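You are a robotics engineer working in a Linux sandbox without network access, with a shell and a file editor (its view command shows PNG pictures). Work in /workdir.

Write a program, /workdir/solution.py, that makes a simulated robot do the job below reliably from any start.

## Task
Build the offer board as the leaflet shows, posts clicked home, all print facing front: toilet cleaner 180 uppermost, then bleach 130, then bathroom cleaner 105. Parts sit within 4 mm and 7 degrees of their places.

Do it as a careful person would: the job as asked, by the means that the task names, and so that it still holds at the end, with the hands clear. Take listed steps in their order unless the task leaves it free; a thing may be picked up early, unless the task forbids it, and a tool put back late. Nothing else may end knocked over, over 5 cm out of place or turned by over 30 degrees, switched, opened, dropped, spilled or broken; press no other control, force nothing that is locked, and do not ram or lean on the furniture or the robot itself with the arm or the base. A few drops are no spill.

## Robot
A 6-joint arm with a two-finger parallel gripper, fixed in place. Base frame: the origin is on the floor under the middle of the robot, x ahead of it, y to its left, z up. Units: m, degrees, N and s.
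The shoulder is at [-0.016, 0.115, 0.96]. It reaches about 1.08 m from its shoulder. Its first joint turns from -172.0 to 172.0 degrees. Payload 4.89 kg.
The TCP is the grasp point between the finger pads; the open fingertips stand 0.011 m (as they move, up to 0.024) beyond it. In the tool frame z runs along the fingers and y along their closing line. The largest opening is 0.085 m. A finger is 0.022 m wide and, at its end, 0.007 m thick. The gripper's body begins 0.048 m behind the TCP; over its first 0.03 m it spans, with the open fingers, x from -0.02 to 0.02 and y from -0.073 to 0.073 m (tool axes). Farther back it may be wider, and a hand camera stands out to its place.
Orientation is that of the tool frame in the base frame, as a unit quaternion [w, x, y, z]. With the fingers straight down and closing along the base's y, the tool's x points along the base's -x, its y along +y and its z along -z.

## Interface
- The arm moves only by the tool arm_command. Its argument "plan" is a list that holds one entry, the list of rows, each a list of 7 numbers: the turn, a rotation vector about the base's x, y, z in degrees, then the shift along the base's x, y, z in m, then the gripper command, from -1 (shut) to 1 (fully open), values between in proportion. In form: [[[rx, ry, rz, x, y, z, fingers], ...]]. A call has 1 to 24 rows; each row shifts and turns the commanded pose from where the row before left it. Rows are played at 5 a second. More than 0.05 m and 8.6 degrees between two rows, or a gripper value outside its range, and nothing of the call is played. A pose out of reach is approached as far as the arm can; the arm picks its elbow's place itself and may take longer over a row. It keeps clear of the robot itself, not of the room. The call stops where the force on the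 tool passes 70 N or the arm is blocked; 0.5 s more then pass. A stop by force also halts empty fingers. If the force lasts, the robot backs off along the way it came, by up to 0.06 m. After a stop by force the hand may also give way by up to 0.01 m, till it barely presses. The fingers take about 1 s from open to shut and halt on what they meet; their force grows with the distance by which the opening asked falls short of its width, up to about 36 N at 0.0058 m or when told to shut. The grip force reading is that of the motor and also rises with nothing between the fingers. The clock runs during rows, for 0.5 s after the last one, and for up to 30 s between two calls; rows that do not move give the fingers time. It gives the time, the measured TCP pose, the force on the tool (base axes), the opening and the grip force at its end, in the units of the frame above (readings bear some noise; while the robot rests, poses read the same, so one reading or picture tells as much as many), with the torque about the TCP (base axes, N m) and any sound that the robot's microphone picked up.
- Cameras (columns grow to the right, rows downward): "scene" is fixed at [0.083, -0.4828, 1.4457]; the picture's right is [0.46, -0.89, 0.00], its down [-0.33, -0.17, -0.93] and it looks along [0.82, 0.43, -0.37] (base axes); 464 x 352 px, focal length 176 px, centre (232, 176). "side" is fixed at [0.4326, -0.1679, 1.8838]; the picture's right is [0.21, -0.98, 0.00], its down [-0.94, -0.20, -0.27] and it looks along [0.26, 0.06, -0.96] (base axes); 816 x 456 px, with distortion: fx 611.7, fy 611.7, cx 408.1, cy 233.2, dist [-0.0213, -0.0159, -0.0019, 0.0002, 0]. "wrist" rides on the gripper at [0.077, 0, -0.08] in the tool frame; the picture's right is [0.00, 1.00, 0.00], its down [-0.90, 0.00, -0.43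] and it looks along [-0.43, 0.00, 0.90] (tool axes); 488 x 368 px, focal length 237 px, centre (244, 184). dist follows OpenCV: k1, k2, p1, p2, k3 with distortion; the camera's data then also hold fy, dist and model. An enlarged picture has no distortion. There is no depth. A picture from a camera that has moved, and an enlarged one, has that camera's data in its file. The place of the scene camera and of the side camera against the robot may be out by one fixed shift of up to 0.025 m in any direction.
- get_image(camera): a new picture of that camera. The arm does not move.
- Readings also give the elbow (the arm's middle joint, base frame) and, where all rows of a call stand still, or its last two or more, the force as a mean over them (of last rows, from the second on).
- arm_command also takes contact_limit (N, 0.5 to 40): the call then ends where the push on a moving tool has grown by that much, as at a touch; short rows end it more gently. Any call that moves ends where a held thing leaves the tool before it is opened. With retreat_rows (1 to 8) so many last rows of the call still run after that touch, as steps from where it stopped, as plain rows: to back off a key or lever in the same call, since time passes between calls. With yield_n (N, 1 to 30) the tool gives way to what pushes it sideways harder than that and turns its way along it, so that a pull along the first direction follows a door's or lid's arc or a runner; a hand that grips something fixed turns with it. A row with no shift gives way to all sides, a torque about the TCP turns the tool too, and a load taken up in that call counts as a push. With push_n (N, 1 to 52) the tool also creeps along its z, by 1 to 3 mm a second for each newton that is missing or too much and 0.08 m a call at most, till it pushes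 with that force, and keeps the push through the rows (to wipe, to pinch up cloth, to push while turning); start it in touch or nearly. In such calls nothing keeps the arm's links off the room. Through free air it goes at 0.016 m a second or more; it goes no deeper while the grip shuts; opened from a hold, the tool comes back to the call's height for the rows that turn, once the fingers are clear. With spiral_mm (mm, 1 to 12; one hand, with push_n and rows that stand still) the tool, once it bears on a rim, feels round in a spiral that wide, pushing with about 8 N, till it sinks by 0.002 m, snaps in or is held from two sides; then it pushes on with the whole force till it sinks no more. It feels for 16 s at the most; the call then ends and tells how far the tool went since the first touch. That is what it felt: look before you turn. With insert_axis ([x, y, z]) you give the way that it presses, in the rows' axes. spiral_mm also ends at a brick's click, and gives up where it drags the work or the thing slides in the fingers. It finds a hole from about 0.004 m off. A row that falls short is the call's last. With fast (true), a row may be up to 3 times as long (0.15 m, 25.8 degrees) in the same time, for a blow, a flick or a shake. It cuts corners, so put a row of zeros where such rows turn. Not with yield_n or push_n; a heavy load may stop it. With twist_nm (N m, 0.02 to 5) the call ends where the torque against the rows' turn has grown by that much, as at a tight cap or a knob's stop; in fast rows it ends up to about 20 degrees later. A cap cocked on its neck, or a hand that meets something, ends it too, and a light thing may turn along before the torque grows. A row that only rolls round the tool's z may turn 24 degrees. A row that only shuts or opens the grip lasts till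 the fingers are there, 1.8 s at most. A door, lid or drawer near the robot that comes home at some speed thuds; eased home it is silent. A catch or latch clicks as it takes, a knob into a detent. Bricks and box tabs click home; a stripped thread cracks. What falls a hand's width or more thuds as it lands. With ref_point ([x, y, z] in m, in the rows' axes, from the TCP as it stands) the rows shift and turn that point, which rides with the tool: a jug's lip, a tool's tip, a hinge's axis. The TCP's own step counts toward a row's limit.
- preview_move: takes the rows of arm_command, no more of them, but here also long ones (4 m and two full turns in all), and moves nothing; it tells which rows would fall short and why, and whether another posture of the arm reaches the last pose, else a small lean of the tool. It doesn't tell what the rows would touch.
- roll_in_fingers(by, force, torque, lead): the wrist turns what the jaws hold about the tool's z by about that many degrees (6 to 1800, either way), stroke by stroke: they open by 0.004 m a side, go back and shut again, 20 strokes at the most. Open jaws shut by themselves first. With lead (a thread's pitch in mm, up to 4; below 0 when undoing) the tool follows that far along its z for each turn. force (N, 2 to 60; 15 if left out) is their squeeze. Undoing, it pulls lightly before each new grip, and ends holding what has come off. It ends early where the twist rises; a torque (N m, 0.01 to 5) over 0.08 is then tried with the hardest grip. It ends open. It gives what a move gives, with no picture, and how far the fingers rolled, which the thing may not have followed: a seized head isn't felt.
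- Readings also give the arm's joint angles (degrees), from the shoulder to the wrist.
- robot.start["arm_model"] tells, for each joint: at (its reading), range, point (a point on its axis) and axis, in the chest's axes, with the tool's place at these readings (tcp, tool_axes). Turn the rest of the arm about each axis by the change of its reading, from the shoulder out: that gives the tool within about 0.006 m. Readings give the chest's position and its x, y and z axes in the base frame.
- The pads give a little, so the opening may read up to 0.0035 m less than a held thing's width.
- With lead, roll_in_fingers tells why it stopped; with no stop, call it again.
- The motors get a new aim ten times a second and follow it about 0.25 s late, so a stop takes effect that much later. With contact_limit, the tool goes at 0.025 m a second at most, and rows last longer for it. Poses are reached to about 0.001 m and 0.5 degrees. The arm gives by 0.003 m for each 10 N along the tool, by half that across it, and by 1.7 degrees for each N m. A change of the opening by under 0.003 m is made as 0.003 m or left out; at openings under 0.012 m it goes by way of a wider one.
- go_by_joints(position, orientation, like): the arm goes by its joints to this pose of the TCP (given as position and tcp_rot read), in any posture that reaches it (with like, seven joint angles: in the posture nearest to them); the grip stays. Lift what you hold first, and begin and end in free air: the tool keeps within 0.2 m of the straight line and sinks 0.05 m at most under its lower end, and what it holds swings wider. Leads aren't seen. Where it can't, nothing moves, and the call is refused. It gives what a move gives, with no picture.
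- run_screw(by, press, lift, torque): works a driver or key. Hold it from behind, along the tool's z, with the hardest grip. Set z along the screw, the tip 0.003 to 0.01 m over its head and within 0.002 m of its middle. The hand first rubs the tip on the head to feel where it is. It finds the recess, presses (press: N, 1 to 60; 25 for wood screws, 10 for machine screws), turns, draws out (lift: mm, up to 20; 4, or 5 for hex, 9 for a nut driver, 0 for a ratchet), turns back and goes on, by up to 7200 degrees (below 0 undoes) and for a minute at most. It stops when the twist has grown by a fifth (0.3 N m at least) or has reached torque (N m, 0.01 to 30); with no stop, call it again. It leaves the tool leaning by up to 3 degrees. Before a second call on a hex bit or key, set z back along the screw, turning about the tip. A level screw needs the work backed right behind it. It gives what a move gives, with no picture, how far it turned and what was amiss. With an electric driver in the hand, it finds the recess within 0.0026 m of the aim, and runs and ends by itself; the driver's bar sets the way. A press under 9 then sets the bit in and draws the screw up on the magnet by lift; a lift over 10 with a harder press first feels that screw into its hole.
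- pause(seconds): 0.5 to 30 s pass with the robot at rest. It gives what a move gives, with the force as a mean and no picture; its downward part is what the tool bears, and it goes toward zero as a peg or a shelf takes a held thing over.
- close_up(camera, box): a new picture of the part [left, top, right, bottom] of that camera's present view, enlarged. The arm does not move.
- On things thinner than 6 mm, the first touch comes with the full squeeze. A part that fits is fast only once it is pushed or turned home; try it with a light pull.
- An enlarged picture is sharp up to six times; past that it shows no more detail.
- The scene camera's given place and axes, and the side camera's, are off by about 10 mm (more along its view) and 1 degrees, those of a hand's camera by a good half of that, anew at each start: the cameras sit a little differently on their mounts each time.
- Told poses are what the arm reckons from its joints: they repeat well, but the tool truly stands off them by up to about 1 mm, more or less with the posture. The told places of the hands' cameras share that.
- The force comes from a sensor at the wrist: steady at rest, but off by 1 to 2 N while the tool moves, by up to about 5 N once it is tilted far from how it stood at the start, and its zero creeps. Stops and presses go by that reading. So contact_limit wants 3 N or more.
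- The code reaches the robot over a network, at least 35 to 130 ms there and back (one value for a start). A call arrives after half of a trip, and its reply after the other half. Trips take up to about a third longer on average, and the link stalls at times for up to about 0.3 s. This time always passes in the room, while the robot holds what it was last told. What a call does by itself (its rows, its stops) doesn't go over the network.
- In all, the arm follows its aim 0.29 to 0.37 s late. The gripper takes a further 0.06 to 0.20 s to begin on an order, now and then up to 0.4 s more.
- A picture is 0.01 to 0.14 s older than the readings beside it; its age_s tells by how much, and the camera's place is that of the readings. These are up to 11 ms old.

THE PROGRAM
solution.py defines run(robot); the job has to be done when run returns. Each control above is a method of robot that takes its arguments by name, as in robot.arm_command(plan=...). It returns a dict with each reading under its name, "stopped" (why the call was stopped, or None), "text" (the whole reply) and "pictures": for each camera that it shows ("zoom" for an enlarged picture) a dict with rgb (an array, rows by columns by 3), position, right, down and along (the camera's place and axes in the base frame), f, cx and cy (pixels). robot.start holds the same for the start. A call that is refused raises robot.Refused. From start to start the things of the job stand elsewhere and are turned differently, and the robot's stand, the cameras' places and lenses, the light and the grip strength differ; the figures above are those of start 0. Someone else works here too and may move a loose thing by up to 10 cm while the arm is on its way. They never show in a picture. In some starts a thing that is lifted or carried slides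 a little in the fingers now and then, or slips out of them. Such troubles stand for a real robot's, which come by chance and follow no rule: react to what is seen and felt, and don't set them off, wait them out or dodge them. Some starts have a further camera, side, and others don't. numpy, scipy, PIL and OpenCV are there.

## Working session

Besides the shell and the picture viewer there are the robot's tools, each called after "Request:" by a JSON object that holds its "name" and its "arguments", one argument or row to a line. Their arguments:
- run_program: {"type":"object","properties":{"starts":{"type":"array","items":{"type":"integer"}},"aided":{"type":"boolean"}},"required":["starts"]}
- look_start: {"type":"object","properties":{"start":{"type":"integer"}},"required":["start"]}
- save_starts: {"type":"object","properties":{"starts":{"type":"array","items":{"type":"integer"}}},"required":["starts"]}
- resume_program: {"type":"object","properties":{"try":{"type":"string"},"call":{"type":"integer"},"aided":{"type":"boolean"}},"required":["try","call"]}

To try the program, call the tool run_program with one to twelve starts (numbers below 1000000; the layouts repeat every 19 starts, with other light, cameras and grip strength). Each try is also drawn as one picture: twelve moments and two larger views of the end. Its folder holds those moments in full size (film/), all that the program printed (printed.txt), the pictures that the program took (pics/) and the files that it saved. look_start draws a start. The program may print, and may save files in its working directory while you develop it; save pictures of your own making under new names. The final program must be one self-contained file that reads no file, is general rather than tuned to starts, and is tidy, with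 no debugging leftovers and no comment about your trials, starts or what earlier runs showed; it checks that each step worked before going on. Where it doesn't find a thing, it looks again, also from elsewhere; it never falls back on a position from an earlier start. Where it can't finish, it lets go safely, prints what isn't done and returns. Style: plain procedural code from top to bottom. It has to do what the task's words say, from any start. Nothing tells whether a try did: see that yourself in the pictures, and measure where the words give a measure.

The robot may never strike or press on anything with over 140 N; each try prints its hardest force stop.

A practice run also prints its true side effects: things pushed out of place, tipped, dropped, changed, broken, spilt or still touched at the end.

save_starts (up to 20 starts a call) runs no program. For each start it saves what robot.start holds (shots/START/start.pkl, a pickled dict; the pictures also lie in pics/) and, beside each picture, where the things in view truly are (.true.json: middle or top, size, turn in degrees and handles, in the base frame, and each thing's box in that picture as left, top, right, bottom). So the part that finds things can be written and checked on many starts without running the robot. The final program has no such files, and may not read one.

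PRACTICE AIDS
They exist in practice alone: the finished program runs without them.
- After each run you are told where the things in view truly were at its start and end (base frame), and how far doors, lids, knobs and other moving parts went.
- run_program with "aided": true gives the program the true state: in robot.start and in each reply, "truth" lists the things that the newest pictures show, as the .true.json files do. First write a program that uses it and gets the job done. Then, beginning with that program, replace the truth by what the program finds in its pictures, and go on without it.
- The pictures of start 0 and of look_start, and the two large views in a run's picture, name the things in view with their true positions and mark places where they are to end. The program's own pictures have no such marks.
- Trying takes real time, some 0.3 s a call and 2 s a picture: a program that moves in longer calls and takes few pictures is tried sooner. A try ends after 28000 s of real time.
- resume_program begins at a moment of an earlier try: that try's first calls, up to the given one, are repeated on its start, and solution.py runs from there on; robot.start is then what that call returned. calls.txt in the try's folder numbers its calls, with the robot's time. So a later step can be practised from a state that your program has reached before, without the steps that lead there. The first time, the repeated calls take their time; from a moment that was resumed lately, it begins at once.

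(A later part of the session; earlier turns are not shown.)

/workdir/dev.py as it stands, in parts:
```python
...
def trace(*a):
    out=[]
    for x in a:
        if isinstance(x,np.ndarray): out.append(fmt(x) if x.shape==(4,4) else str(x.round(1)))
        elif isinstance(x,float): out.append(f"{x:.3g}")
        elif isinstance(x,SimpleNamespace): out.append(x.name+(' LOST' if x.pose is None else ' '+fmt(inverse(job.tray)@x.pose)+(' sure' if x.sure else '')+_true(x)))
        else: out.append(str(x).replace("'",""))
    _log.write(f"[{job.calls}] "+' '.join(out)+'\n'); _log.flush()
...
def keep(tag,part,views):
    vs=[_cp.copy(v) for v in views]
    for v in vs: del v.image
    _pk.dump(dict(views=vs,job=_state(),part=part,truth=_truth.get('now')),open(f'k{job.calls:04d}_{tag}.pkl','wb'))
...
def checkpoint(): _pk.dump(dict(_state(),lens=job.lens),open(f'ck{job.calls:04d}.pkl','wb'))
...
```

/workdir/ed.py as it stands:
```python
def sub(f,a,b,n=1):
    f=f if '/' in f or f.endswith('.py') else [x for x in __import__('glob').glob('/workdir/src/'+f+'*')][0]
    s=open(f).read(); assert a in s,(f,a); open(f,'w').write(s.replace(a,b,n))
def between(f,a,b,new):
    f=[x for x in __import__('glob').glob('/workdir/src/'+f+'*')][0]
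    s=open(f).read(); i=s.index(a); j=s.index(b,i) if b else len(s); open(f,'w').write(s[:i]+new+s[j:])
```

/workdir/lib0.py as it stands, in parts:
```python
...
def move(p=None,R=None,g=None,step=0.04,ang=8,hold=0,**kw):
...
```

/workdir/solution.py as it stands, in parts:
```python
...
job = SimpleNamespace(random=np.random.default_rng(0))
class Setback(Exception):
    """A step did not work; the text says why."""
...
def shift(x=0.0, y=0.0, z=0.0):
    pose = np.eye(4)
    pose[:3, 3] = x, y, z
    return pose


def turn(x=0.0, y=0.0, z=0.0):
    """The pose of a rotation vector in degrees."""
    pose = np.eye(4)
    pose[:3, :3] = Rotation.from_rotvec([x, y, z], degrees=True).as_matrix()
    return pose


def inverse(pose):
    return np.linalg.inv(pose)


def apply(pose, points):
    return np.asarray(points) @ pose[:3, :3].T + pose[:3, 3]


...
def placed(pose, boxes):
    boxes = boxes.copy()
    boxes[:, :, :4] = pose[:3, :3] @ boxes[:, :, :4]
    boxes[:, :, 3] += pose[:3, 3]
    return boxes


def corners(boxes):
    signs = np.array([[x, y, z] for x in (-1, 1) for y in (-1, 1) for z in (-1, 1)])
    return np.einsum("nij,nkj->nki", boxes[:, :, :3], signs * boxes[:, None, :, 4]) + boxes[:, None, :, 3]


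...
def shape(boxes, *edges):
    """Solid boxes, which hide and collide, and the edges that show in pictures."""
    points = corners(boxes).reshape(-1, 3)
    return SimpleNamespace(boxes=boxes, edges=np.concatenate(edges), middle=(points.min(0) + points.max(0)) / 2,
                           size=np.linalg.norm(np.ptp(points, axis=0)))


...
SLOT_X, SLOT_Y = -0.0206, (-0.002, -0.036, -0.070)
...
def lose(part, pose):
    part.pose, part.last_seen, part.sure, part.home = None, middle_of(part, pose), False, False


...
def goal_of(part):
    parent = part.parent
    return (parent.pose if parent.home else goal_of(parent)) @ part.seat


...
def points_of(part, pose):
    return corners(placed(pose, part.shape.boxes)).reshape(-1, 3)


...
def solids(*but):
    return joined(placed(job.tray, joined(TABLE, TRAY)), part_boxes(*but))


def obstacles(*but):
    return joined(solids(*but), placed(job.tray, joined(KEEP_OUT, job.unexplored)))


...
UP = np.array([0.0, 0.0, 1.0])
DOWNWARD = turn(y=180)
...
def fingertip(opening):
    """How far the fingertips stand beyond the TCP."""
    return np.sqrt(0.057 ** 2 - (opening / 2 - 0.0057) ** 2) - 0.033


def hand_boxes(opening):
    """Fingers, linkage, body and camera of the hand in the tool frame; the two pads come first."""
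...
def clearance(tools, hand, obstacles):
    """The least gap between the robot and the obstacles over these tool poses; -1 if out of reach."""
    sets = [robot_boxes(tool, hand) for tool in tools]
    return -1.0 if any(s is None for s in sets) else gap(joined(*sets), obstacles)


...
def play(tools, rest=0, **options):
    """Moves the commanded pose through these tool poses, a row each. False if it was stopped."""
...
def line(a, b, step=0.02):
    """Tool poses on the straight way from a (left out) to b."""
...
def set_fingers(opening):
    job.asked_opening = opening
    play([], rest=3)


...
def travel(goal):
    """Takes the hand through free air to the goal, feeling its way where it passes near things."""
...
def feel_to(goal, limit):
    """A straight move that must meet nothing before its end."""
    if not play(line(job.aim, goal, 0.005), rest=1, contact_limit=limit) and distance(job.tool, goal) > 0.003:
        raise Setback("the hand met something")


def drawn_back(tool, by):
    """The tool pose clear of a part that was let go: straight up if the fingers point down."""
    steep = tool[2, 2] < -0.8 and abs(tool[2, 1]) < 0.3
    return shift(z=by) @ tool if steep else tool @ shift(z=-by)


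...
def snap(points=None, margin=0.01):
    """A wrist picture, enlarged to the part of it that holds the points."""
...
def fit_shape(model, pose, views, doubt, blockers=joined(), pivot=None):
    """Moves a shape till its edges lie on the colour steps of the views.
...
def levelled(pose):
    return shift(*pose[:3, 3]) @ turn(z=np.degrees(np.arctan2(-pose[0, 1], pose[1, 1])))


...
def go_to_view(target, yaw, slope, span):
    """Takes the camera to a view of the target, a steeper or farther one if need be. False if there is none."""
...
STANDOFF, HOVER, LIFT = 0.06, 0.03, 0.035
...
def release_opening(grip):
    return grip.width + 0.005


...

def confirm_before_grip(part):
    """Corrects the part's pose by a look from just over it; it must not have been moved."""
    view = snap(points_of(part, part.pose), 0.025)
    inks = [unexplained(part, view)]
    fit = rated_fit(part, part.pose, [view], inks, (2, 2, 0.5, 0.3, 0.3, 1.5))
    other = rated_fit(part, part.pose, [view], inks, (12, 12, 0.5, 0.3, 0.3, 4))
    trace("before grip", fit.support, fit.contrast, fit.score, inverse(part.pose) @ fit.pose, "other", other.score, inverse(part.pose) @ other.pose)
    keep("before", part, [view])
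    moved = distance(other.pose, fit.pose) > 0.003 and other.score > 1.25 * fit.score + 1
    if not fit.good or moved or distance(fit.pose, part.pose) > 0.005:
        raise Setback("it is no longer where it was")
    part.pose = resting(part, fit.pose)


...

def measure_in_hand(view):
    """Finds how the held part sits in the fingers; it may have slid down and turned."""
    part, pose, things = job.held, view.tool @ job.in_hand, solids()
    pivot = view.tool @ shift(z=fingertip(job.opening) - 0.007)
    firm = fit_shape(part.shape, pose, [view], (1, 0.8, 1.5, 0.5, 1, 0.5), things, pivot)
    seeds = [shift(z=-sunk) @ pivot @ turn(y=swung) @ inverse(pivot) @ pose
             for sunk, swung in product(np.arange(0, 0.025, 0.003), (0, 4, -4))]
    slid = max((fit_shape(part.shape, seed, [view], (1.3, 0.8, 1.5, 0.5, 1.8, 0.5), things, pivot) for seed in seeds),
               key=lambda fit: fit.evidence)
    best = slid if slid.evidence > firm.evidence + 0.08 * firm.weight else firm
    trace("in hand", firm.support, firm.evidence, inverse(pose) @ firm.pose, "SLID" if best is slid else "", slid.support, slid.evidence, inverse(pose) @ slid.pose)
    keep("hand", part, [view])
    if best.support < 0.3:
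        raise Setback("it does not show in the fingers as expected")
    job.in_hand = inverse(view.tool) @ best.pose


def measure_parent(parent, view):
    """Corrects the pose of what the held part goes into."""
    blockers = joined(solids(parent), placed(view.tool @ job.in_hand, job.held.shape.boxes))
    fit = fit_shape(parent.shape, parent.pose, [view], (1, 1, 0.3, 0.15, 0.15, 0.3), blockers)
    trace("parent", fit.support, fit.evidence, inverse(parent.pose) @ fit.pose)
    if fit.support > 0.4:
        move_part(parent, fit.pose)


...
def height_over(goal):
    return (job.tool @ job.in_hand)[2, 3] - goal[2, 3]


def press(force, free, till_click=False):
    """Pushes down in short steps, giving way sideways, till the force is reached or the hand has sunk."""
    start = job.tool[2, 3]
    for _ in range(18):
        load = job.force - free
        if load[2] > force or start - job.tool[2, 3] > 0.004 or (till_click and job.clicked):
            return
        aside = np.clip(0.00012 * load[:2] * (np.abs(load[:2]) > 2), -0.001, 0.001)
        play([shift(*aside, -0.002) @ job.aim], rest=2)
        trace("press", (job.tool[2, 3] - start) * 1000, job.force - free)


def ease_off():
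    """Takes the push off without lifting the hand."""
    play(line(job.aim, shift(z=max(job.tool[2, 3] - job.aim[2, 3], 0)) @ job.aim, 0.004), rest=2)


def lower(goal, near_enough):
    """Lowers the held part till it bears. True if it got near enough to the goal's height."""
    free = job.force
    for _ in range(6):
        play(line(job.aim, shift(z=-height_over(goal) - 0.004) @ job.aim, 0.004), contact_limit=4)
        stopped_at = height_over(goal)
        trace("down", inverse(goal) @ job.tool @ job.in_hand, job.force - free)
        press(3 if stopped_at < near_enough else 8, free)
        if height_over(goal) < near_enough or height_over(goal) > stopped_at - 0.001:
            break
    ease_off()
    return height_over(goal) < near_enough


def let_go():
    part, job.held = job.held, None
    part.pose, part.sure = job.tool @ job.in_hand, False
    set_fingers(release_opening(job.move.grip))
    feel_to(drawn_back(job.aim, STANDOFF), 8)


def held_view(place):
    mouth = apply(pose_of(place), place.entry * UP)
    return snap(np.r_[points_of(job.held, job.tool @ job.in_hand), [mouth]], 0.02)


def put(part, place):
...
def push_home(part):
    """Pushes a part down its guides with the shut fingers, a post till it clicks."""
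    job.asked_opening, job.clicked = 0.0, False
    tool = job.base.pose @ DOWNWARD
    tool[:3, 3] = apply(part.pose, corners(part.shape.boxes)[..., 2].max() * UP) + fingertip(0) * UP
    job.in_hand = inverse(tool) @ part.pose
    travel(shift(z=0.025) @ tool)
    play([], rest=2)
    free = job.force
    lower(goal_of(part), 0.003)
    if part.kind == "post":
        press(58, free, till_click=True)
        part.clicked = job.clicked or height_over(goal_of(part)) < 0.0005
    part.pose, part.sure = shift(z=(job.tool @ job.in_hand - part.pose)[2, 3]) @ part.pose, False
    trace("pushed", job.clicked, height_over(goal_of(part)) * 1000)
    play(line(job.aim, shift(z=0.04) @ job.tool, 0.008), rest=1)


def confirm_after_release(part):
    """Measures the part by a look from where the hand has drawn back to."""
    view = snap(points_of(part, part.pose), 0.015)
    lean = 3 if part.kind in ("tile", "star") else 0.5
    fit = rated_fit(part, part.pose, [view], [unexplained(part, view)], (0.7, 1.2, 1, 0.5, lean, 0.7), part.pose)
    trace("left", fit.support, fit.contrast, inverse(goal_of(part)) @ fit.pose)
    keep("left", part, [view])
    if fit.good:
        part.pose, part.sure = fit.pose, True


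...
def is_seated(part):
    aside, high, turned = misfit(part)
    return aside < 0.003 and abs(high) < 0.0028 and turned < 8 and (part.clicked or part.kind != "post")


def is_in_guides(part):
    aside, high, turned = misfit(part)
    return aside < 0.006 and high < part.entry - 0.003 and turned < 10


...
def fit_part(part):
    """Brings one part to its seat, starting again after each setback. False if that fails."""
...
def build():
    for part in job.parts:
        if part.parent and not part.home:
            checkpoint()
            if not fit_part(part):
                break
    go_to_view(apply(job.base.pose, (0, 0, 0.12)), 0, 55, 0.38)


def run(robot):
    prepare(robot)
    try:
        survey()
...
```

```bash
cd /workdir && python - <<'E'
exec(open('/workdir/ed.py').read())
between('70','def measure_in_hand','def measure_parent','''def measure_in_hand(view):
    """Finds how the held part sits in the fingers; it may have slid down and turned."""
    part, pose, things = job.held, view.tool @ job.in_hand, solids()
    pivot = view.tool @ shift(z=fingertip(job.opening) - 0.007)
    firm = fit_shape(part.shape, pose, [view], (0.6, 0.6, 0.8, 0.4, 0.7, 0.4), things, pivot)
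    seeds = [shift(z=-sunk) @ pivot @ turn(y=swung) @ inverse(pivot) @ pose
             for sunk, swung in product(np.arange(0, 0.025, 0.003), (0, 4, -4))]
    fits = [fit_shape(part.shape, seed, [view], (1.3, 0.6, 1.5, 0.4, 1.8, 0.4), things, pivot) for seed in seeds]
    slid = max(fits, key=lambda fit: fit.support * min(fit.weight / max(firm.weight, 1), 1) ** 0.5)
    best = slid if slid.support > firm.support + 0.1 else firm
    trace("in hand", firm.support, firm.evidence, inverse(pose) @ firm.pose, "SLID" if best is slid else "", slid.support, slid.evidence, inverse(pose) @ slid.pose)
    keep("hand", part, [view])
    if best.support < 0.3:
        raise Setback("it does not show in the fingers as expected")
    job.in_hand = inverse(view.tool) @ best.pose


''')
between('70','def press','def ease_off','''def press(force, free, till_click=False):
    """Pushes down in short steps, giving way sideways. True at that force, False if the hand sinks instead."""
    start = job.tool[2, 3]
    for _ in range(18):
        load = job.force - free
        if load[2] > force or (till_click and job.clicked):
            return True
        if start - job.tool[2, 3] > 0.004:
            break
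        aside = np.clip(0.00012 * load[:2] * (np.abs(load[:2]) > 2), -0.001, 0.001)
        play([shift(*aside, -0.002) @ job.aim], rest=2)
        trace("press", (job.tool[2, 3] - start) * 1000, job.force - free)
    return False


''')
between('70','def lower','def held_view','''def lower(goal, near_enough):
    """Lowers the held part till it bears. True if it got near enough to the goal's height."""
    free = job.force
    for _ in range(6):
        play(line(job.aim, shift(z=-height_over(goal) - 0.004) @ job.aim, 0.004), contact_limit=4)
        stopped_at = height_over(goal)
        trace("down", inverse(goal) @ job.tool @ job.in_hand, job.force - free)
        bears = press(2.5 if stopped_at < near_enough else 8, free)
        if height_over(goal) < (near_enough if bears else -0.002) or height_over(goal) > stopped_at - 0.001:
            break
    ease_off()
    return height_over(goal) < near_enough


def let_go(lean_forward=False):
    """Opens the fingers a little and draws them back, tipping a figure forward first if asked."""
    part, job.held = job.held, None
    part.pose, part.sure = job.tool @ job.in_hand, False
    set_fingers(release_opening(job.move.grip))
    if lean_forward:
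        play(line(job.aim, shift(*-0.004 * job.base.pose[:3, 0]) @ job.aim, 0.001), rest=1)
        part.pose = part.pose @ turn(y=-5)
    feel_to(drawn_back(job.aim, STANDOFF), 8)


''')
sub('70','''    let_go()


def push_home(part):''','''    let_go(place.final and part.kind == "tile")


def touching(point, way, turns):
    """The roomiest tool pose, turned in one of these ways, at which the shut fingers touch the point."""
    tools = []
    for axes in (levelled(job.base.pose) @ one @ DOWNWARD for one in turns):
        pads = corners(placed(axes, hand_boxes(0)[:2])).reshape(-1, 3)
        foremost = pads[pads @ way > (pads @ way).max() - 0.001].mean(0)
        tools.append(shift(*(point - foremost)) @ axes)
    return max(tools, key=lambda tool: min(clearance([tool], hand_boxes(0)[6:], obstacles()), 0.012))


def push_home(part):''')
sub('70','''    tool = job.base.pose @ DOWNWARD
    tool[:3, 3] = apply(part.pose, corners(part.shape.boxes)[..., 2].max() * UP) + fingertip(0) * UP
''','''    tool = touching(apply(part.pose, corners(part.shape.boxes)[..., 2].max() * UP), -UP, FROM_ABOVE)
''')
sub('70','''

def confirm_before_grip''','''FROM_ABOVE = [turn()] + [turn(x=lean, z=0) @ turn(z=yaw) for lean in (0, -15, -30) for yaw in (90, -90)]
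FROM_THE_FRONT = [turn(y=-pitch) for pitch in (45, 40, 50, 55)]


def confirm_before_grip''')
sub('70','''    if fit.good:
        part.pose, part.sure = fit.pose, True''','''    if fit.good or fit.support > 0.6:
        part.pose, part.sure = fit.pose, True''')
sub('70','''turned < 8 and (part.clicked or part.kind != "post")''','''turned < (12 if part.digit else 5) and (part.clicked or part.kind != "post")''')
sub('70','high < part.entry - 0.003 and turned < 10','high < part.entry - 0.003 and turned < 12')
sub('60','return grip.width + 0.005','return grip.width + (0.003 if grip.width < 0.005 else 0.005)')
open('/workdir/src/75_figures.py','w').write('''# ---------------------------------------------------------------- standing the figures upright
# A figure can lean by more than is allowed in its slot, and jolts to the board make it do so.
# So all are left leaning forward, where the fingers can reach them, and are tipped back at the end.

def fitted_figures():
    return [part for part in job.parts if part.digit and part.home]


def lean_of(figure):
    """How far the figure leans back, in degrees."""
    return np.degrees(np.arcsin(figure.pose[:3, 2] @ job.base.pose[:3, 0]))


def measure_figures(figures):
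    """Finds how the figures stand in their slots, by slanting views from both sides."""
    seats, views = [goal_of(figure) for figure in figures], [[] for _ in figures]
    for yaw in (40, -40):
        if go_to_view(np.mean([apply(seat, 0.02 * UP) for seat in seats], 0), yaw, 60, 0.25):
            for figure, seat, pictures in zip(figures, seats, views):
                pictures.append(snap(points_of(figure, seat)))
    for figure, seat, pictures in zip(figures, seats, views):
        fit = max((fit_shape(figure.shape, seat @ turn(y=lean), pictures, (0.7, 1, 0.7, 0.3, 2, 0.5), solids(figure), seat)
                   for lean in (-8, -4, 0, 4, 7)), key=lambda fit: fit.support)
        keep("figure", figure, pictures) if figure is figures[-1] else None
        if fit.support > 0.35:
            figure.pose = fit.pose
        else:
            lose(figure, figure.pose)
        trace("figure", fit.support, figure)


def tip_forward(figure):
    """Drags the top of a figure forward with the shut fingers."""
    job.asked_opening, forward = 0.0, -job.base.pose[:3, 0]
    tool = touching(apply(figure.pose, 0.04 * UP) + 0.003 * forward, -UP, FROM_ABOVE[1:])
    travel(shift(z=0.025) @ tool)
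    feel_to(shift(z=0.004) @ tool @ inverse(job.tool) @ job.aim, 5)
    play(line(job.aim, shift(z=-0.008) @ job.aim, 0.001), contact_limit=3)
    play(line(job.aim, shift(*0.04 * np.radians(lean_of(figure) + 4) * forward) @ job.aim, 0.001), rest=1)
    feel_to(shift(z=0.025) @ job.aim, 10)


def tip_back(figure, lean):
    """Pushes against the front of a figure with the shut fingers, slowly, till it leans back this far."""
    job.asked_opening, back = 0.0, job.base.pose[:3, 0]
    foot = levelled(goal_of(figure))
    tool = touching(apply(foot @ turn(y=lean), (-0.0028, 0, 0.032)), back, FROM_THE_FRONT)
    travel(shift(*-0.03 * back) @ tool)
    feel_to(shift(*-0.009 * back) @ tool, 5)
    play(line(job.aim, tool @ inverse(job.tool) @ shift(*(job.aim - job.tool)[:3, 3]) @ job.tool, 0.001), rest=2, contact_limit=4)
    trace("tipped", figure.name, lean, (job.tool - tool)[:3, 3] * 1000)
    feel_to(shift(*-0.03 * back) @ job.aim, 10)


def lean_row_forward(figures):
    """Makes sure that no figure of the top row leans back, before the next panel covers it."""
    for attempt in range(4):
        measure_figures(figures)
        leaning = [figure for figure in figures if figure.home and lean_of(figure) > 1.5]
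        if not leaning or attempt == 3:
            return
        for figure in leaning:
            tip_forward(figure)


def stand_figures_up():
    """Tips back the figures that lean forward, a little farther each time that they fall again."""
    measure_figures(fitted_figures())
    for lean in np.arange(1.5, 9, 1.5):
        leaning = [figure for figure in fitted_figures() if lean_of(figure) < -4]
        if not leaning:
            break
        for figure in leaning:
            tip_back(figure, lean)
        measure_figures(fitted_figures())


''')
sub('80','''            if not fit_part(part):
                break
    go_to_view''','''            if not fit_part(part):
                break
            row = [figure for figure in fitted_figures() if figure.parent is part.parent]
            if len(row) == len(SLOT_Y):
                lean_row_forward(row)
    checkpoint()
    stand_figures_up()
    go_to_view''')
E
cat > exp.py <<'E'
RESUME='024_start20/ck0219.pkl'
def build():
    tiles=[p for p in job.parts if p.kind=='tile' and p.parent and p.parent.colour=='blue']
    for part in tiles: fit_part(part)
    lean_row_forward(tiles)
    tip_back(tiles[0],6); tip_back(tiles[2],6)
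    lean_row_forward(tiles)
    stand_figures_up()
E
cat src/*.py dev.py exp.py > solution.py
```

```text
(no output)
```

Request:
{"name": "resume_program", "arguments": {
  "try": "024_start20",
  "call": 219,
  "aided": true
}}

```text
start 20: the program ran to its end; ended at 851 s after 156 calls; force stops 0; side effects: none; picture: runs/027_start20/film.png
truly, at the start (base frame, m): orange offer panel middle [0.637, 0.272, 0.774], turned 87.0 degrees; figure one tile middle [0.595, -0.295, 0.771], turned -90.0 degrees; figure zero tile middle [0.643, -0.353, 0.771], turned -90.0 degrees; figure five tile middle [0.547, -0.411, 0.771], turned -90.0 degrees; blue offer panel middle [0.725, 0.209, 0.774], turned -85.0 degrees; figure one tile middle [0.547, -0.237, 0.771], turned -90.0 degrees; figure three tile middle [0.595, -0.411, 0.771], turned -90.0 degrees; figure zero tile middle [0.643, -0.295, 0.771], turned -90.0 degrees; teal offer panel middle [0.55, 0.298, 0.774], turned 75.0 degrees; figure one tile middle [0.643, -0.411, 0.771], turned -90.0 degrees; figure eight tile middle [0.547, -0.353, 0.771], turned -90.0 degrees; figure zero tile middle [0.595, -0.237, 0.771], turned -90.0 degrees; yellow header panel middle [0.792, 0.233, 0.777], turned -90.0 degrees; post cap middle [0.519, 0.007, 0.757], turned 175.0 degrees; post cap middle [0.82, -0.205, 0.757], turned 104.0 degrees; red star middle [0.562, -0.052, 0.788], turned -90.0 degrees
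truly, at the end (base frame, m): orange offer panel middle [0.7, -0.051, 0.796], turned -90.0 degrees; figure one tile middle [0.691, -0.054, 0.844], turned -90.0 degrees; figure zero tile middle [0.643, -0.353, 0.771], turned -90.0 degrees; figure five tile middle [0.692, -0.121, 0.794], turned -90.0 degrees; blue offer panel middle [0.699, -0.052, 0.846], turned -90.0 degrees; figure one tile middle [0.692, -0.052, 0.794], turned -90.0 degrees; figure three tile middle [0.691, -0.088, 0.844], turned -90.0 degrees; figure zero tile middle [0.691, -0.122, 0.844], turned -90.0 degrees; teal offer panel middle [0.551, 0.298, 0.774], turned 75.0 degrees; figure one tile middle [0.643, -0.411, 0.771], turned -90.0 degrees; figure eight tile middle [0.547, -0.353, 0.771], turned -90.0 degrees; figure zero tile middle [0.692, -0.087, 0.794], turned -90.0 degrees; yellow header panel middle [0.792, 0.233, 0.777], turned -90.0 degrees; post cap middle [0.519, 0.007, 0.757], turned 175.0 degrees; post cap middle [0.82, -0.205, 0.757], turned 104.0 degrees; red star middle [0.562, -0.052, 0.788], turned -90.0 degrees
{'arm_command': 316.1, 'all': 364, 'close_up': 22.1, 'get_image': 2.3}
```

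```bash
cd /workdir && grep -E "\] (figure|tipped|left|!!)" runs/027_start20/log.txt | sed 's/  */ /g; s/for the //; s/ cleaner//' | cut -c1-150
```

```text
[238] left 0.751 0.405 [ 0.7 0. -1.3][ 0.4 -8.6 0.2]
[256] left 0.802 0.387 [ 0.1 0.5 -0.6][-0.2 -8.2 -0. ]
[273] left 0.703 0.483 [ 0.9 -0.8 -0. ][-0. -8.1 -0.2]
[283] figure 0.813 figure 1 bleach [-19.9 -2.8 53.4][ 0. -8.4 0.1] sure err[ 1. -0. -1.] tilt 8/8
[283] figure 0.835 figure 3 bleach [-19.9 -36. 53.4][ 0. -8.5 -0.1] sure err[ 1. 1. -1.] tilt 8/8
[283] figure 0.792 figure 0 bleach [-19.9 -70.7 53.3][ 0. -8.5 -0. ] sure err[ 1. 1. -1.] tilt 9/8
[286] tipped figure 1 bleach 6 [-0. -0.2 -0.2]
[290] tipped figure 0 bleach 6 [ 0.3 0.3 -0.1]
[299] figure 0.818 figure 1 bleach [-20.7 -2.6 53.3][ 0.1 5.9 -0. ] sure err[ 1. -0. -1.] tilt 6/6
[299] figure 0.783 figure 3 bleach [-19.7 -36. 53.3][-0. -8.4 0.1] sure err[ 1. 1. -1.] tilt 8/8
[299] figure 0.836 figure 0 bleach [-20.7 -70.6 53.3][0. 5.8 0. ] sure err[ 1. 0. -1.] tilt 6/6
[320] figure 0.667 figure 1 bleach [-20.6 -2.7 53.3][-0.1 -1.2 -0. ] sure err[ 1. -0. -1.] tilt 1/1
[320] figure 0.673 figure 3 bleach [-19.8 -36.2 53.4][-0.2 -8.4 -0. ] sure err[ 1. 0. -1.] tilt 8/8
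[320] figure 0.661 figure 0 bleach [-20.3 -70.8 53.2][-0.1 -4.3 0. ] sure err[ 1. -0. -1.] tilt 4/4
[334] figure 0.82 figure 1 bathroom [-20.3 -0.8 3.8][-0.1 -0.1 0.2] sure err[ 1. 2. -50.] tilt 0/1
[334] figure 0.813 figure 0 bathroom [-20. -34.9 3.8][-0.1 -0.2 0.1] sure err[ 1. 1. -0.] tilt 0/0
[334] figure 0.809 figure 5 bathroom [-20. -69.2 3.7][-0.1 -0.1 0. ] sure err[ 1. 0. -0.] tilt 0/0
[334] figure 0.814 figure 1 bleach [-20.6 -2.5 53.3][-0. -1.5 -0. ] sure err[ 0. 0. -1.] tilt 2/1
[334] figure 0.829 figure 3 bleach [-19.8 -36. 53.5][-0. -8.6 0. ] sure err[ 1. 1. -1.] tilt 9/8
[334] figure 0.79 figure 0 bleach [-20.3 -70.6 53.4][-0. -4.5 -0. ] sure err[ 1. 0. -1.] tilt 4/4
[337] tipped figure 3 bleach 1.5 [ 0.1 0.2 -0.3]
[341] tipped figure 0 bleach 1.5 [ 0.4 -0.7 0.8]
[356] figure 0.762 figure 1 bathroom [-20. -0.8 3.7][-0.2 -0.5 0.1] sure err[ 1. 2. -50.] tilt 1/1
[356] figure 0.752 figure 0 bathroom [-19.9 -34.9 3.6][-0.2 -0.2 0. ] sure err[ 1. 1. -0.] tilt 0/0
[356] figure 0.729 figure 5 bathroom [-19.9 -69.2 3.6][-0.1 -0.3 -0. ] sure err[ 1. 0. -0.] tilt 0/0
[356] figure 0.672 figure 1 bleach [-20.6 -2.6 53.2][-0.1 -1.3 -0.1] sure err[ 1. 0. -1.] tilt 1/1
[356] figure 0.66 figure 3 bleach [-19.8 -36.1 53.4][-0.2 -8.4 -0.1] sure err[ 1. 1. -1.] tilt 8/8
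[356] figure 0.65 figure 0 bleach [-20.3 -70.6 53.5][ 0. -3.6 -0.1] sure err[ 0. -0. -0.] tilt 4/3
[359] tipped figure 3 bleach 3 [ 0. -0.3 -0.8]
[374] figure 0.831 figure 1 bathroom [-20.1 -0.5 3.5][-0. -0.2 0.1] sure err[ 1. 2. -50.] tilt 0/1
[374] figure 0.832 figure 0 bathroom [-19.8 -34.7 3.6][-0.1 -0.2 0.1] sure err[ 1. 1. -0.] tilt 0/0
[374] figure 0.827 figure 5 bathroom [-19.9 -69. 3.5][-0. -0.1 -0. ] sure err[ 1. 1. -0.] tilt 0/0
[374] figure 0.849 figure 1 bleach [-20.5 -2.3 53.2][ 0. -1.4 -0. ] sure err[ 1. 0. -1.] tilt 1/1
[374] figure 0.88 figure 3 bleach [-20.3 -35.8 53.2][-0. -3.4 -0.1] sure err[ 0. 1. -1.] tilt 3/3
[374] figure 0.847 figure 0 bleach [-20.4 -70.5 53.2][-0. -3.5 -0. ] sure err[ 0. 0. -1.] tilt 3/3
```

```bash
cd /workdir && wc -l src/* && cat build.sh dev.py lg.sh ed.py && ls
```

```text
  116 src/10_head.py
  108 src/20_shapes.py
  109 src/25_world.py
  155 src/30_arm.py
   94 src/35_route.py
  155 src/40_fit.py
   19 src/45_calibrate.py
  295 src/50_find.py
  185 src/55_survey.py
  178 src/60_grip.py
  213 src/70_handle.py
   77 src/75_figures.py
  136 src/80_main.py
 1840 total
#!/bin/bash
cd /workdir && cat src/*.py dev.py > solution.py && python -m py_compile solution.py && echo built


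# ---- development hooks
import pickle as _pk, time as _tm, copy as _cp, traceback as _tb
np.set_printoptions(suppress=True, linewidth=200, precision=2)
RESUME=None
_T={}; _t0=_tm.time(); _log=open('log.txt','a'); _truth={}
def fmt(T): return f"{(T[:3,3]*1000).round(1)}{turn_between(np.eye(4),T).round(1)}"
def _true(p):
    key={'panel':p.colour,'tile':{'0':'zero','1':'one','2':'two','3':'three','4':'four','5':'five','7':'seven','8':'eight'}.get(p.digit),'post':'sign post'}.get(p.kind,p.kind)
    c=middle_of(p,p.pose); ts=[t for t in _truth.get('now',[]) if key in t['name']]
    if not ts: return ''
    t=min(ts,key=lambda t:np.linalg.norm(c-t['centre']))
    return f" err{((c-t['centre'])*1000).round(0)} tilt {np.degrees(np.arccos(np.clip(p.pose[2,2],-1,1))):.0f}/{t.get('tilt')}"
def trace(*a):
    out=[]
    for x in a:
        if isinstance(x,np.ndarray): out.append(fmt(x) if x.shape==(4,4) else str(x.round(1)))
        elif isinstance(x,float): out.append(f"{x:.3g}")
        elif isinstance(x,SimpleNamespace): out.append(x.name+(' LOST' if x.pose is None else ' '+fmt(inverse(job.tray)@x.pose)+(' sure' if x.sure else '')+_true(x)))
        else: out.append(str(x).replace("'",""))
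    _log.write(f"[{job.calls}] "+' '.join(out)+'\n'); _log.flush()
_print=print
def print(*a): trace('!!!!!',*a); _print(f'[{job.calls}]',*a)
def _state(): return {k:v for k,v in vars(job).items() if k not in ('robot','lens')}
def keep(tag,part,views):
    vs=[_cp.copy(v) for v in views]
    for v in vs: del v.image
    _pk.dump(dict(views=vs,job=_state(),part=part,truth=_truth.get('now')),open(f'k{job.calls:04d}_{tag}.pkl','wb'))
class _Count:
    def __init__(s,r): s.r=r; s.start=r.start; s.Refused=r.Refused
    def __getattr__(s,n):
        def f(**k):
            job.calls+=1
            t=_tm.time(); r=getattr(s.r,n)(**k)
            _T[n]=round(_T.get(n,0)+_tm.time()-t,1); _T['all']=round(_tm.time()-_t0)
            if r.get('truth'):
                tr=r['truth']; _truth['now']=tr['things'] if isinstance(tr,dict) and 'things' in tr else tr
            h=r['text'].partition('heard:')[2].split('\n')[0]
            if h: trace('heard',h)
            if r.get('stopped') and 'contact_limit' not in k: trace('STOPPED',r['stopped'])
            return r
        return f
def checkpoint(): _pk.dump(dict(_state(),lens=job.lens),open(f'ck{job.calls:04d}.pkl','wb'))
_run=run
def run(robot):
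    job.calls=0
    try:
        if RESUME and robot.start['t']>0:
            vars(job).update(_pk.load(open('/workdir/runs/'+RESUME,'rb'))); job.robot=_Count(robot)
            if 'tcp_rot' in robot.start: note(robot.start)
            for p in job.parts: p.shape=SHAPES[p.kind]
            build()
        else: _run(_Count(robot))
        job.robot.get_image(camera='wrist')
        for p in job.parts:
            if p.pose is not None and p.parent: trace('end',p)
    except Exception: print(_tb.format_exc()[-900:])
    trace(_T); _print(_T)
#!/bin/bash
# brief log: lg.sh RUNDIR [extra regex]
grep -E "!!!!!|=====|SLID|heard|STOPPED|LOST|arm_command${2:+|$2}" /workdir/runs/$1/log.txt | cut -c1-200
def sub(f,a,b,n=1):
    f=f if '/' in f or f.endswith('.py') else [x for x in __import__('glob').glob('/workdir/src/'+f+'*')][0]
    s=open(f).read(); assert a in s,(f,a); open(f,'w').write(s.replace(a,b,n))
def between(f,a,b,new):
    f=[x for x in __import__('glob').glob('/workdir/src/'+f+'*')][0]
    s=open(f).read(); i=s.index(a); j=s.index(b,i) if b else len(s); open(f,'w').write(s[:i]+new+s[j:])
__pycache__
build.sh
cal0.npy
dev.py
ed.py
exp.py
lg.sh
lib0.py
log.sh
main0.py
main1.py
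meas.py
mont.py
off.py
orth.py
pics
runs
shots
solution.py
src
start0
view
```

```bash
cd /workdir && cat src/10_head* src/20_shapes* src/25_world*
```

```text
"""Builds the offer board of the leaflet: posts, three priced panels, header, caps and star.

Every part is found and measured with the wrist camera, by fitting its known shape to the
pictures. Poses are 4 x 4 matrices. A part's own axes are those it has in the finished board
(x to the back, y to the left, z up), with the origin in the middle of its lower edge.
"""
from functools import cache
from itertools import groupby, product
from types import SimpleNamespace

import cv2
import numpy as np
from scipy.ndimage import gaussian_filter1d, map_coordinates
from scipy.optimize import least_squares
from scipy.spatial.transform import Rotation

job = SimpleNamespace(random=np.random.default_rng(0))


class Setback(Exception):
    """A step did not work; the text says why."""


# ---------------------------------------------------------------- poses and boxes

def shift(x=0.0, y=0.0, z=0.0):
    pose = np.eye(4)
    pose[:3, 3] = x, y, z
    return pose


def turn(x=0.0, y=0.0, z=0.0):
    """The pose of a rotation vector in degrees."""
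    pose = np.eye(4)
    pose[:3, :3] = Rotation.from_rotvec([x, y, z], degrees=True).as_matrix()
    return pose


def inverse(pose):
    return np.linalg.inv(pose)


def apply(pose, points):
    return np.asarray(points) @ pose[:3, :3].T + pose[:3, 3]


def turn_between(a, b):
    """The rotation vector (degrees, base axes) that takes pose a to pose b."""
    return Rotation.from_matrix(b[:3, :3] @ a[:3, :3].T).as_rotvec(degrees=True)


def distance(a, b):
    return float(np.linalg.norm(a[:3, 3] - b[:3, 3]))


def angle(a, b):
    return float(np.linalg.norm(turn_between(a, b)))


def nudged(pose, step):
    """The pose moved in its own axes by three shifts (m) and three turns (rad)."""
    return pose @ shift(*step[:3]) @ turn(*np.degrees(step[3:]))


def box(x0, x1, y0, y1, z0, z1):
    """A set of one box. Each box is a 3 x 5 array: its axes, its middle, its half sizes."""
    low, high = np.array([x0, y0, z0]), np.array([x1, y1, z1])
    return np.c_[np.eye(3), (low + high) / 2, np.abs(high - low) / 2][None]


def joined(*sets):
    return np.concatenate([np.zeros((0, 3, 5)), *sets])


def placed(pose, boxes):
    boxes = boxes.copy()
    boxes[:, :, :4] = pose[:3, :3] @ boxes[:, :, :4]
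    boxes[:, :, 3] += pose[:3, 3]
    return boxes


def corners(boxes):
    signs = np.array([[x, y, z] for x in (-1, 1) for y in (-1, 1) for z in (-1, 1)])
    return np.einsum("nij,nkj->nki", boxes[:, :, :3], signs * boxes[:, None, :, 4]) + boxes[:, None, :, 3]


def gap(first, second, limit=0.03):
    """The least distance between two sets of boxes, up to the limit; below 0 they overlap."""
    reach = [np.einsum("nij,nj->ni", np.abs(s[:, :, :3]), s[:, :, 4]) for s in (first, second)]
    apart = np.abs(first[:, None, :, 3] - second[None, :, :, 3]) - reach[0][:, None] - reach[1][None]
    i, j = np.nonzero(apart.max(2) < limit)
    if not len(i):
        return limit
    a, b = first[i], second[j]
    axes_a, axes_b = a[:, :, :3].transpose(0, 2, 1), b[:, :, :3].transpose(0, 2, 1)
    crossed = np.cross(axes_a[:, :, None], axes_b[:, None]).reshape(-1, 9, 3)
    crossed /= np.maximum(np.linalg.norm(crossed, axis=2, keepdims=True), 1e-6)
    axes = np.concatenate([axes_a, axes_b, crossed], 1)
    free = np.abs(axes @ (a[:, :, 3:4] - b[:, :, 3:4]))
    for s in (a, b):
        free -= np.abs(axes @ s[:, :, :3]) @ s[:, :, 4:]
    free[np.linalg.norm(axes, axis=2) < 0.5] = -1.0
    return min(limit, float(free.max(1).min()))


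def hidden(eye, points, boxes):
    """Which of the points some box hides from the eye."""
    start = np.einsum("nij,ni->nj", boxes[:, :, :3], eye - boxes[:, :, 3])[:, None]
    way = (points - eye) @ boxes[:, :, :3]
    way[np.abs(way) < 1e-9] = 1e-9
    half = np.maximum(boxes[:, None, :, 4] - 0.0002, 0)
    a, b = (-half - start) / way, (half - start) / way
    enter, leave = np.minimum(a, b).max(2), np.maximum(a, b).min(2)
    return ((enter < leave) & (enter < 1) & (leave > 0)).any(0)


# ---------------------------------------------------------------- the kit

def outline(points):
    points = np.array(points, float)
    return np.stack([points, np.roll(points, -1, 0)], 1)


def level_outline(half_x, half_y, z, x=0.0, y=0.0):
    return outline([(x + i * half_x, y + j * half_y, z) for i, j in ((-1, -1), (1, -1), (1, 1), (-1, 1))])


def box_edges(boxes):
    pairs = [(i, i | bit) for i in range(8) for bit in (1, 2, 4) if not i & bit]
    return corners(boxes)[:, pairs].reshape(-1, 2, 3)


def shape(boxes, *edges):
    """Solid boxes, which hide and collide, and the edges that show in pictures."""
    points = corners(boxes).reshape(-1, 3)
    return SimpleNamespace(boxes=boxes, edges=np.concatenate(edges), middle=(points.min(0) + points.max(0)) / 2,
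                           size=np.linalg.norm(np.ptp(points, axis=0)))


OFFERS = [("bathroom cleaner", "orange", "105"), ("bleach", "blue", "130"), ("toilet cleaner", "teal", "180")]
POST_Y = (0.111, -0.111)
POST_LENGTH = 0.2155
SOCKET_DEPTH = 0.015
PANEL_HEIGHT = 0.05
SLOT_X, SLOT_Y = -0.0206, (-0.002, -0.036, -0.070)
LEDGE_TOP, SLOT_FLOOR = 0.010, 0.003
HEADER_TOP, STAR_DEPTH = 0.053, 0.012
CAP_DEPTH = 0.01


def base_shape():
    """The base, with its origin on top, midway between the sockets."""
    slab = box(-0.05, 0.04, -0.14, 0.14, -0.0195, 0)
    stripe = outline([(-0.0502, 0.1355 * i, z) for i, z in ((-1, -0.0037), (1, -0.0037), (1, -0.0167), (-1, -0.0167))])
    return shape(slab, box_edges(slab), stripe, *[level_outline(0.0093, 0.0133, 0, y=y) for y in POST_Y])


def post_shape():
    bar = box(-0.008, 0.008, -0.012, 0.012, 0, POST_LENGTH)
    grooves = box_edges(box(-0.0023, 0.0023, -0.012, 0.012, 0.02, POST_LENGTH - 0.005))
    return shape(bar, [e for e in box_edges(bar) if e[:, 2].min() < 0.1],
                 [e for e in grooves if e[0, 2] != e[1, 2]], level_outline(0.0028, 0.0011, POST_LENGTH),
                 *[level_outline(0.00165, 0.012, POST_LENGTH, x=x) for x in (-0.00635, 0.00635)])


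def panel_shape():
    boxes = joined(box(-0.002, 0.002, -0.1075, 0.1075, 0, PANEL_HEIGHT),
                   box(-0.028, -0.002, -0.092, 0.092, 0, LEDGE_TOP))
    return shape(boxes, box_edges(boxes), *[level_outline(0.0035, 0.0147, LEDGE_TOP, SLOT_X, y) for y in SLOT_Y])


def header_shape():
    boxes = joined(box(-0.002, 0.002, -0.1075, 0.1075, 0, 0.04), box(-0.007, 0.007, -0.016, 0.016, 0.039, HEADER_TOP))
    return shape(boxes, box_edges(boxes), level_outline(0.0035, 0.0095, HEADER_TOP))


def tile_shape():
    plate = box(-0.002, 0.002, -0.013, 0.013, 0, 0.04)
    return shape(plate, box_edges(plate))


def cap_shape():
    block = box(-0.012, 0.012, -0.016, 0.016, 0, 0.016)
    return shape(block, box_edges(block), level_outline(0.0095, 0.0135, 0))


def star_shape():
    square = box(-0.002, 0.002, -0.0208, 0.0208, -0.0208, 0.0208)
    boxes = joined(*[placed(shift(z=0.044) @ turn(x=a), square) for a in (15, 45, 75)],
                   box(-0.002, 0.002, -0.008, 0.008, 0, 0.03))
    rim = [((0.024 if k % 2 else 0.03) * np.sin(k * np.pi / 12),
            0.044 + (0.024 if k % 2 else 0.03) * np.cos(k * np.pi / 12)) for k in range(-10, 11)]
    rim += [(0.008, 0.0205), (0.008, 0.0), (-0.008, 0.0), (-0.008, 0.0205)]
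    return shape(boxes, *[outline([(x, y, z) for y, z in rim]) for x in (-0.002, 0.002)],
                 [[(-0.002, y, z), (0.002, y, z)] for y, z in rim])


SHAPES = {"base": base_shape(), "post": post_shape(), "panel": panel_shape(), "header": header_shape(),
          "tile": tile_shape(), "cap": cap_shape(), "star": star_shape()}
# The turns that lay each kind on a side, and those that leave its outline the same.
SIX_SIDES = [turn(), turn(y=90), turn(y=-90), turn(x=90), turn(x=-90), turn(x=180)]
RESTS = {"base": [turn()], "post": [turn(), turn(y=90), turn(x=90)], "panel": [turn(), turn(y=90), turn(y=-123)],
         "header": [turn(), turn(y=83), turn(y=97)], "tile": [turn(), turn(y=90), turn(x=90)],
         "cap": [turn(), turn(y=90), turn(x=90)], "star": [turn(), turn(y=90)]}
LOOKALIKES = {"post": [turn(x=180)], "cap": [turn(x=180)], "header": [turn(z=180)], "star": [turn(z=180)],
              "tile": [turn(x=180), turn(y=180), turn(z=180)], "panel": [], "base": []}
# The printed field on the front of a part: half its width, its lower and its upper end.
PRINT_FIELDS = {"tile": (0.0115, 0.01, 0.038), "header": (0.08, 0.012, 0.032), "star": (0.019, 0.036, 0.052)}
DIGITS = dict(zip("01234578", np.array([[[dot == "#" for dot in cell] for cell in row.split()] for row in """
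    ...####... ...####... ...####... ...####... .....###.. .#######.. .########. ...####...
    ..######.. ...####... ..######.. ..######.. ....####.. .#######.. .########. ..######..
    .###..###. ....###... .###..###. ..##..###. ....####.. .###...... ......##.. .###..###.
    .##....##. ....###... ..#...###. ......###. ...#####.. .###...... ......##.. .###..###.
    .##....##. ....###... ......###. .....###.. ..###.##.. .#######.. .....###.. ..######..
    .##....##. ....###... .....###.. ....####.. ..##..##.. .########. .....##... ..######..
    .##....##. ....###... .....###.. ....####.. .###..##.. .###..###. ....###... .###..###.
    .##....##. ....###... ....###... ......###. ####.####. ......###. ....##.... .###..###.
    .###..###. ....###... ..####.... ..#...###. #########. ..#...###. ...###.... .###..###.
    .########. ....###... .######... .###..###. .########. .########. ...###.... .########.
    ..######.. ....###... .########. ..######.. ......##.. ..######.. ...##..... ..######..
    ...####... ....###... .########. ...####... ......##.. ...####... ...##..... ...####...
    """.strip().splitlines()], np.float32).transpose(1, 0, 2)))


# ---------------------------------------------------------------- what stands where

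# The table, the tray and its holders, in axes that lie on top of the base as it comes on the tray.
TRAY_TOP, TABLE_TOP = -0.022, -0.031
TABLE = box(-0.237, 0.5, -0.62, 0.62, -0.1, TABLE_TOP)
TRAY = joined(box(-0.2, 0.12, -0.41, 0.41, TABLE_TOP, TRAY_TOP), box(-0.185, -0.049, -0.385, -0.16, TRAY_TOP, -0.013),
              box(-0.162, -0.138, -0.025, 0.025, TRAY_TOP, -0.013), box(0.066, 0.094, 0.17, 0.4, TRAY_TOP, -0.012),
              box(0.035, 0.085, -0.3475, -0.1975, TRAY_TOP, -0.005))
# Room that the arm keeps out of: the cloths and the leaflet behind the tray, and beyond the table's ends.
KEEP_OUT = joined(box(0.17, 0.5, -0.6, 0.6, -0.031, 0.05),
                  placed(shift(0.165, 0, -0.031) @ turn(y=24), box(0, 0.2, -0.56, -0.07, 0, 0.31)),
                  box(-0.237, 0.5, -0.9, -0.66, -0.1, 1), box(-0.237, 0.5, 0.72, 0.9, -0.1, 0.3))
HOLDERS = {"post": [shift(0.06, y, -0.02) for y in (-0.225, -0.32)],
           "tile": [shift(x, y, -0.02) for x in (-0.165, -0.117, -0.069) for y in (-0.185, -0.243, -0.301, -0.359)],
           "header": [shift(0.08, 0.285, -0.02)], "star": [shift(-0.15, 0, -0.02)], "panel": [], "cap": []}
HOLDER_DEPTHS = {"post": 0.015, "tile": 0.007, "header": 0.008, "star": 0.007}


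def new_part(name, kind, colour, parent=None, seat=None, entry=0.0, digit=None):
    """A part ends at its seat in the parent's axes, which lies by entry under where it first touches."""
    part = SimpleNamespace(name=name, kind=kind, colour=colour, shape=SHAPES[kind], parent=parent, seat=seat,
                           entry=entry, digit=digit, pose=None, last_seen=None, sure=False, home=False,
                           clicked=False)
    job.parts.append(part)
    return part


def list_parts():
    """The base, the parts in the order of the leaflet, and the spare figures."""
    job.parts = []
    base = job.base = new_part("base", "base", "dark")
    posts = [new_part(f"{side} post", "post", "grey", base, shift(0, y, -SOCKET_DEPTH), SOCKET_DEPTH)
             for side, y in zip(("left", "right"), POST_Y)]
    post_top = POST_LENGTH - SOCKET_DEPTH
    for row, (name, colour, price) in enumerate(OFFERS):
        level = row * PANEL_HEIGHT
        panel = new_part(f"{name} panel", "panel", colour, base, shift(z=level), post_top - level)
        for digit, y in zip(price, SLOT_Y):
            new_part(f"figure {digit} for the {name}", "tile", "white", panel, shift(SLOT_X, y, SLOT_FLOOR),
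                     LEDGE_TOP - SLOT_FLOOR, digit)
    level = len(OFFERS) * PANEL_HEIGHT
    header = new_part("header", "header", "yellow", base, shift(z=level), post_top - level)
    for post in posts:
        new_part(f"cap of the {post.name}", "cap", "dark", post, shift(z=POST_LENGTH - CAP_DEPTH), CAP_DEPTH)
    new_part("star", "star", "red", header, shift(z=HEADER_TOP - STAR_DEPTH), STAR_DEPTH)
    for digit in DIGITS:
        if not any(digit in price for _, _, price in OFFERS):
            new_part(f"spare figure {digit}", "tile", "white", digit=digit)


def move_part(part, pose):
    """Corrects the pose of a part, and that of all that is built onto it."""
    for child in job.parts:
        if child.parent is part and child.home:
            move_part(child, pose @ inverse(part.pose) @ child.pose)
    part.pose = pose


def lose(part, pose):
    part.pose, part.last_seen, part.sure, part.home = None, middle_of(part, pose), False, False


def ancestors(part):
    return [part.parent, *ancestors(part.parent)] if part.parent else []


def goal_of(part):
    parent = part.parent
    return (parent.pose if parent.home else goal_of(parent)) @ part.seat


def middle_of(part, pose):
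    return apply(pose, part.shape.middle)


def points_of(part, pose):
    return corners(placed(pose, part.shape.boxes)).reshape(-1, 3)


def known_parts(*but):
    """All parts that have been found, but for these and the one in the hand."""
    return [part for part in job.parts if part.pose is not None and not any(part is p for p in (job.held, *but))]


def part_boxes(*but):
    return joined(*[placed(part.pose, part.shape.boxes) for part in known_parts(*but)])


def floors():
    """The level things on which a part can lie."""
    base = [] if job.base.pose is None else [placed(job.base.pose, job.base.shape.boxes)]
    return joined(placed(job.tray, TABLE), placed(job.tray, TRAY), *base)


def solids(*but):
    return joined(placed(job.tray, joined(TABLE, TRAY)), part_boxes(*but))


def obstacles(*but):
    return joined(solids(*but), placed(job.tray, joined(KEEP_OUT, job.unexplored)))


def level_at(points):
    """The height of the floor under each point."""
    level = np.full(points.shape[:-1], floors()[0, 2, 3] + TABLE[0, 2, 4])
    for floor in floors():
        over = np.all(np.abs((points - floor[:, 3]) @ floor[:, :2]) < floor[:2, 4], -1)
        level = np.where(over, np.maximum(level, floor[2, 3] + floor[2, 4]), level)
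    return level
```

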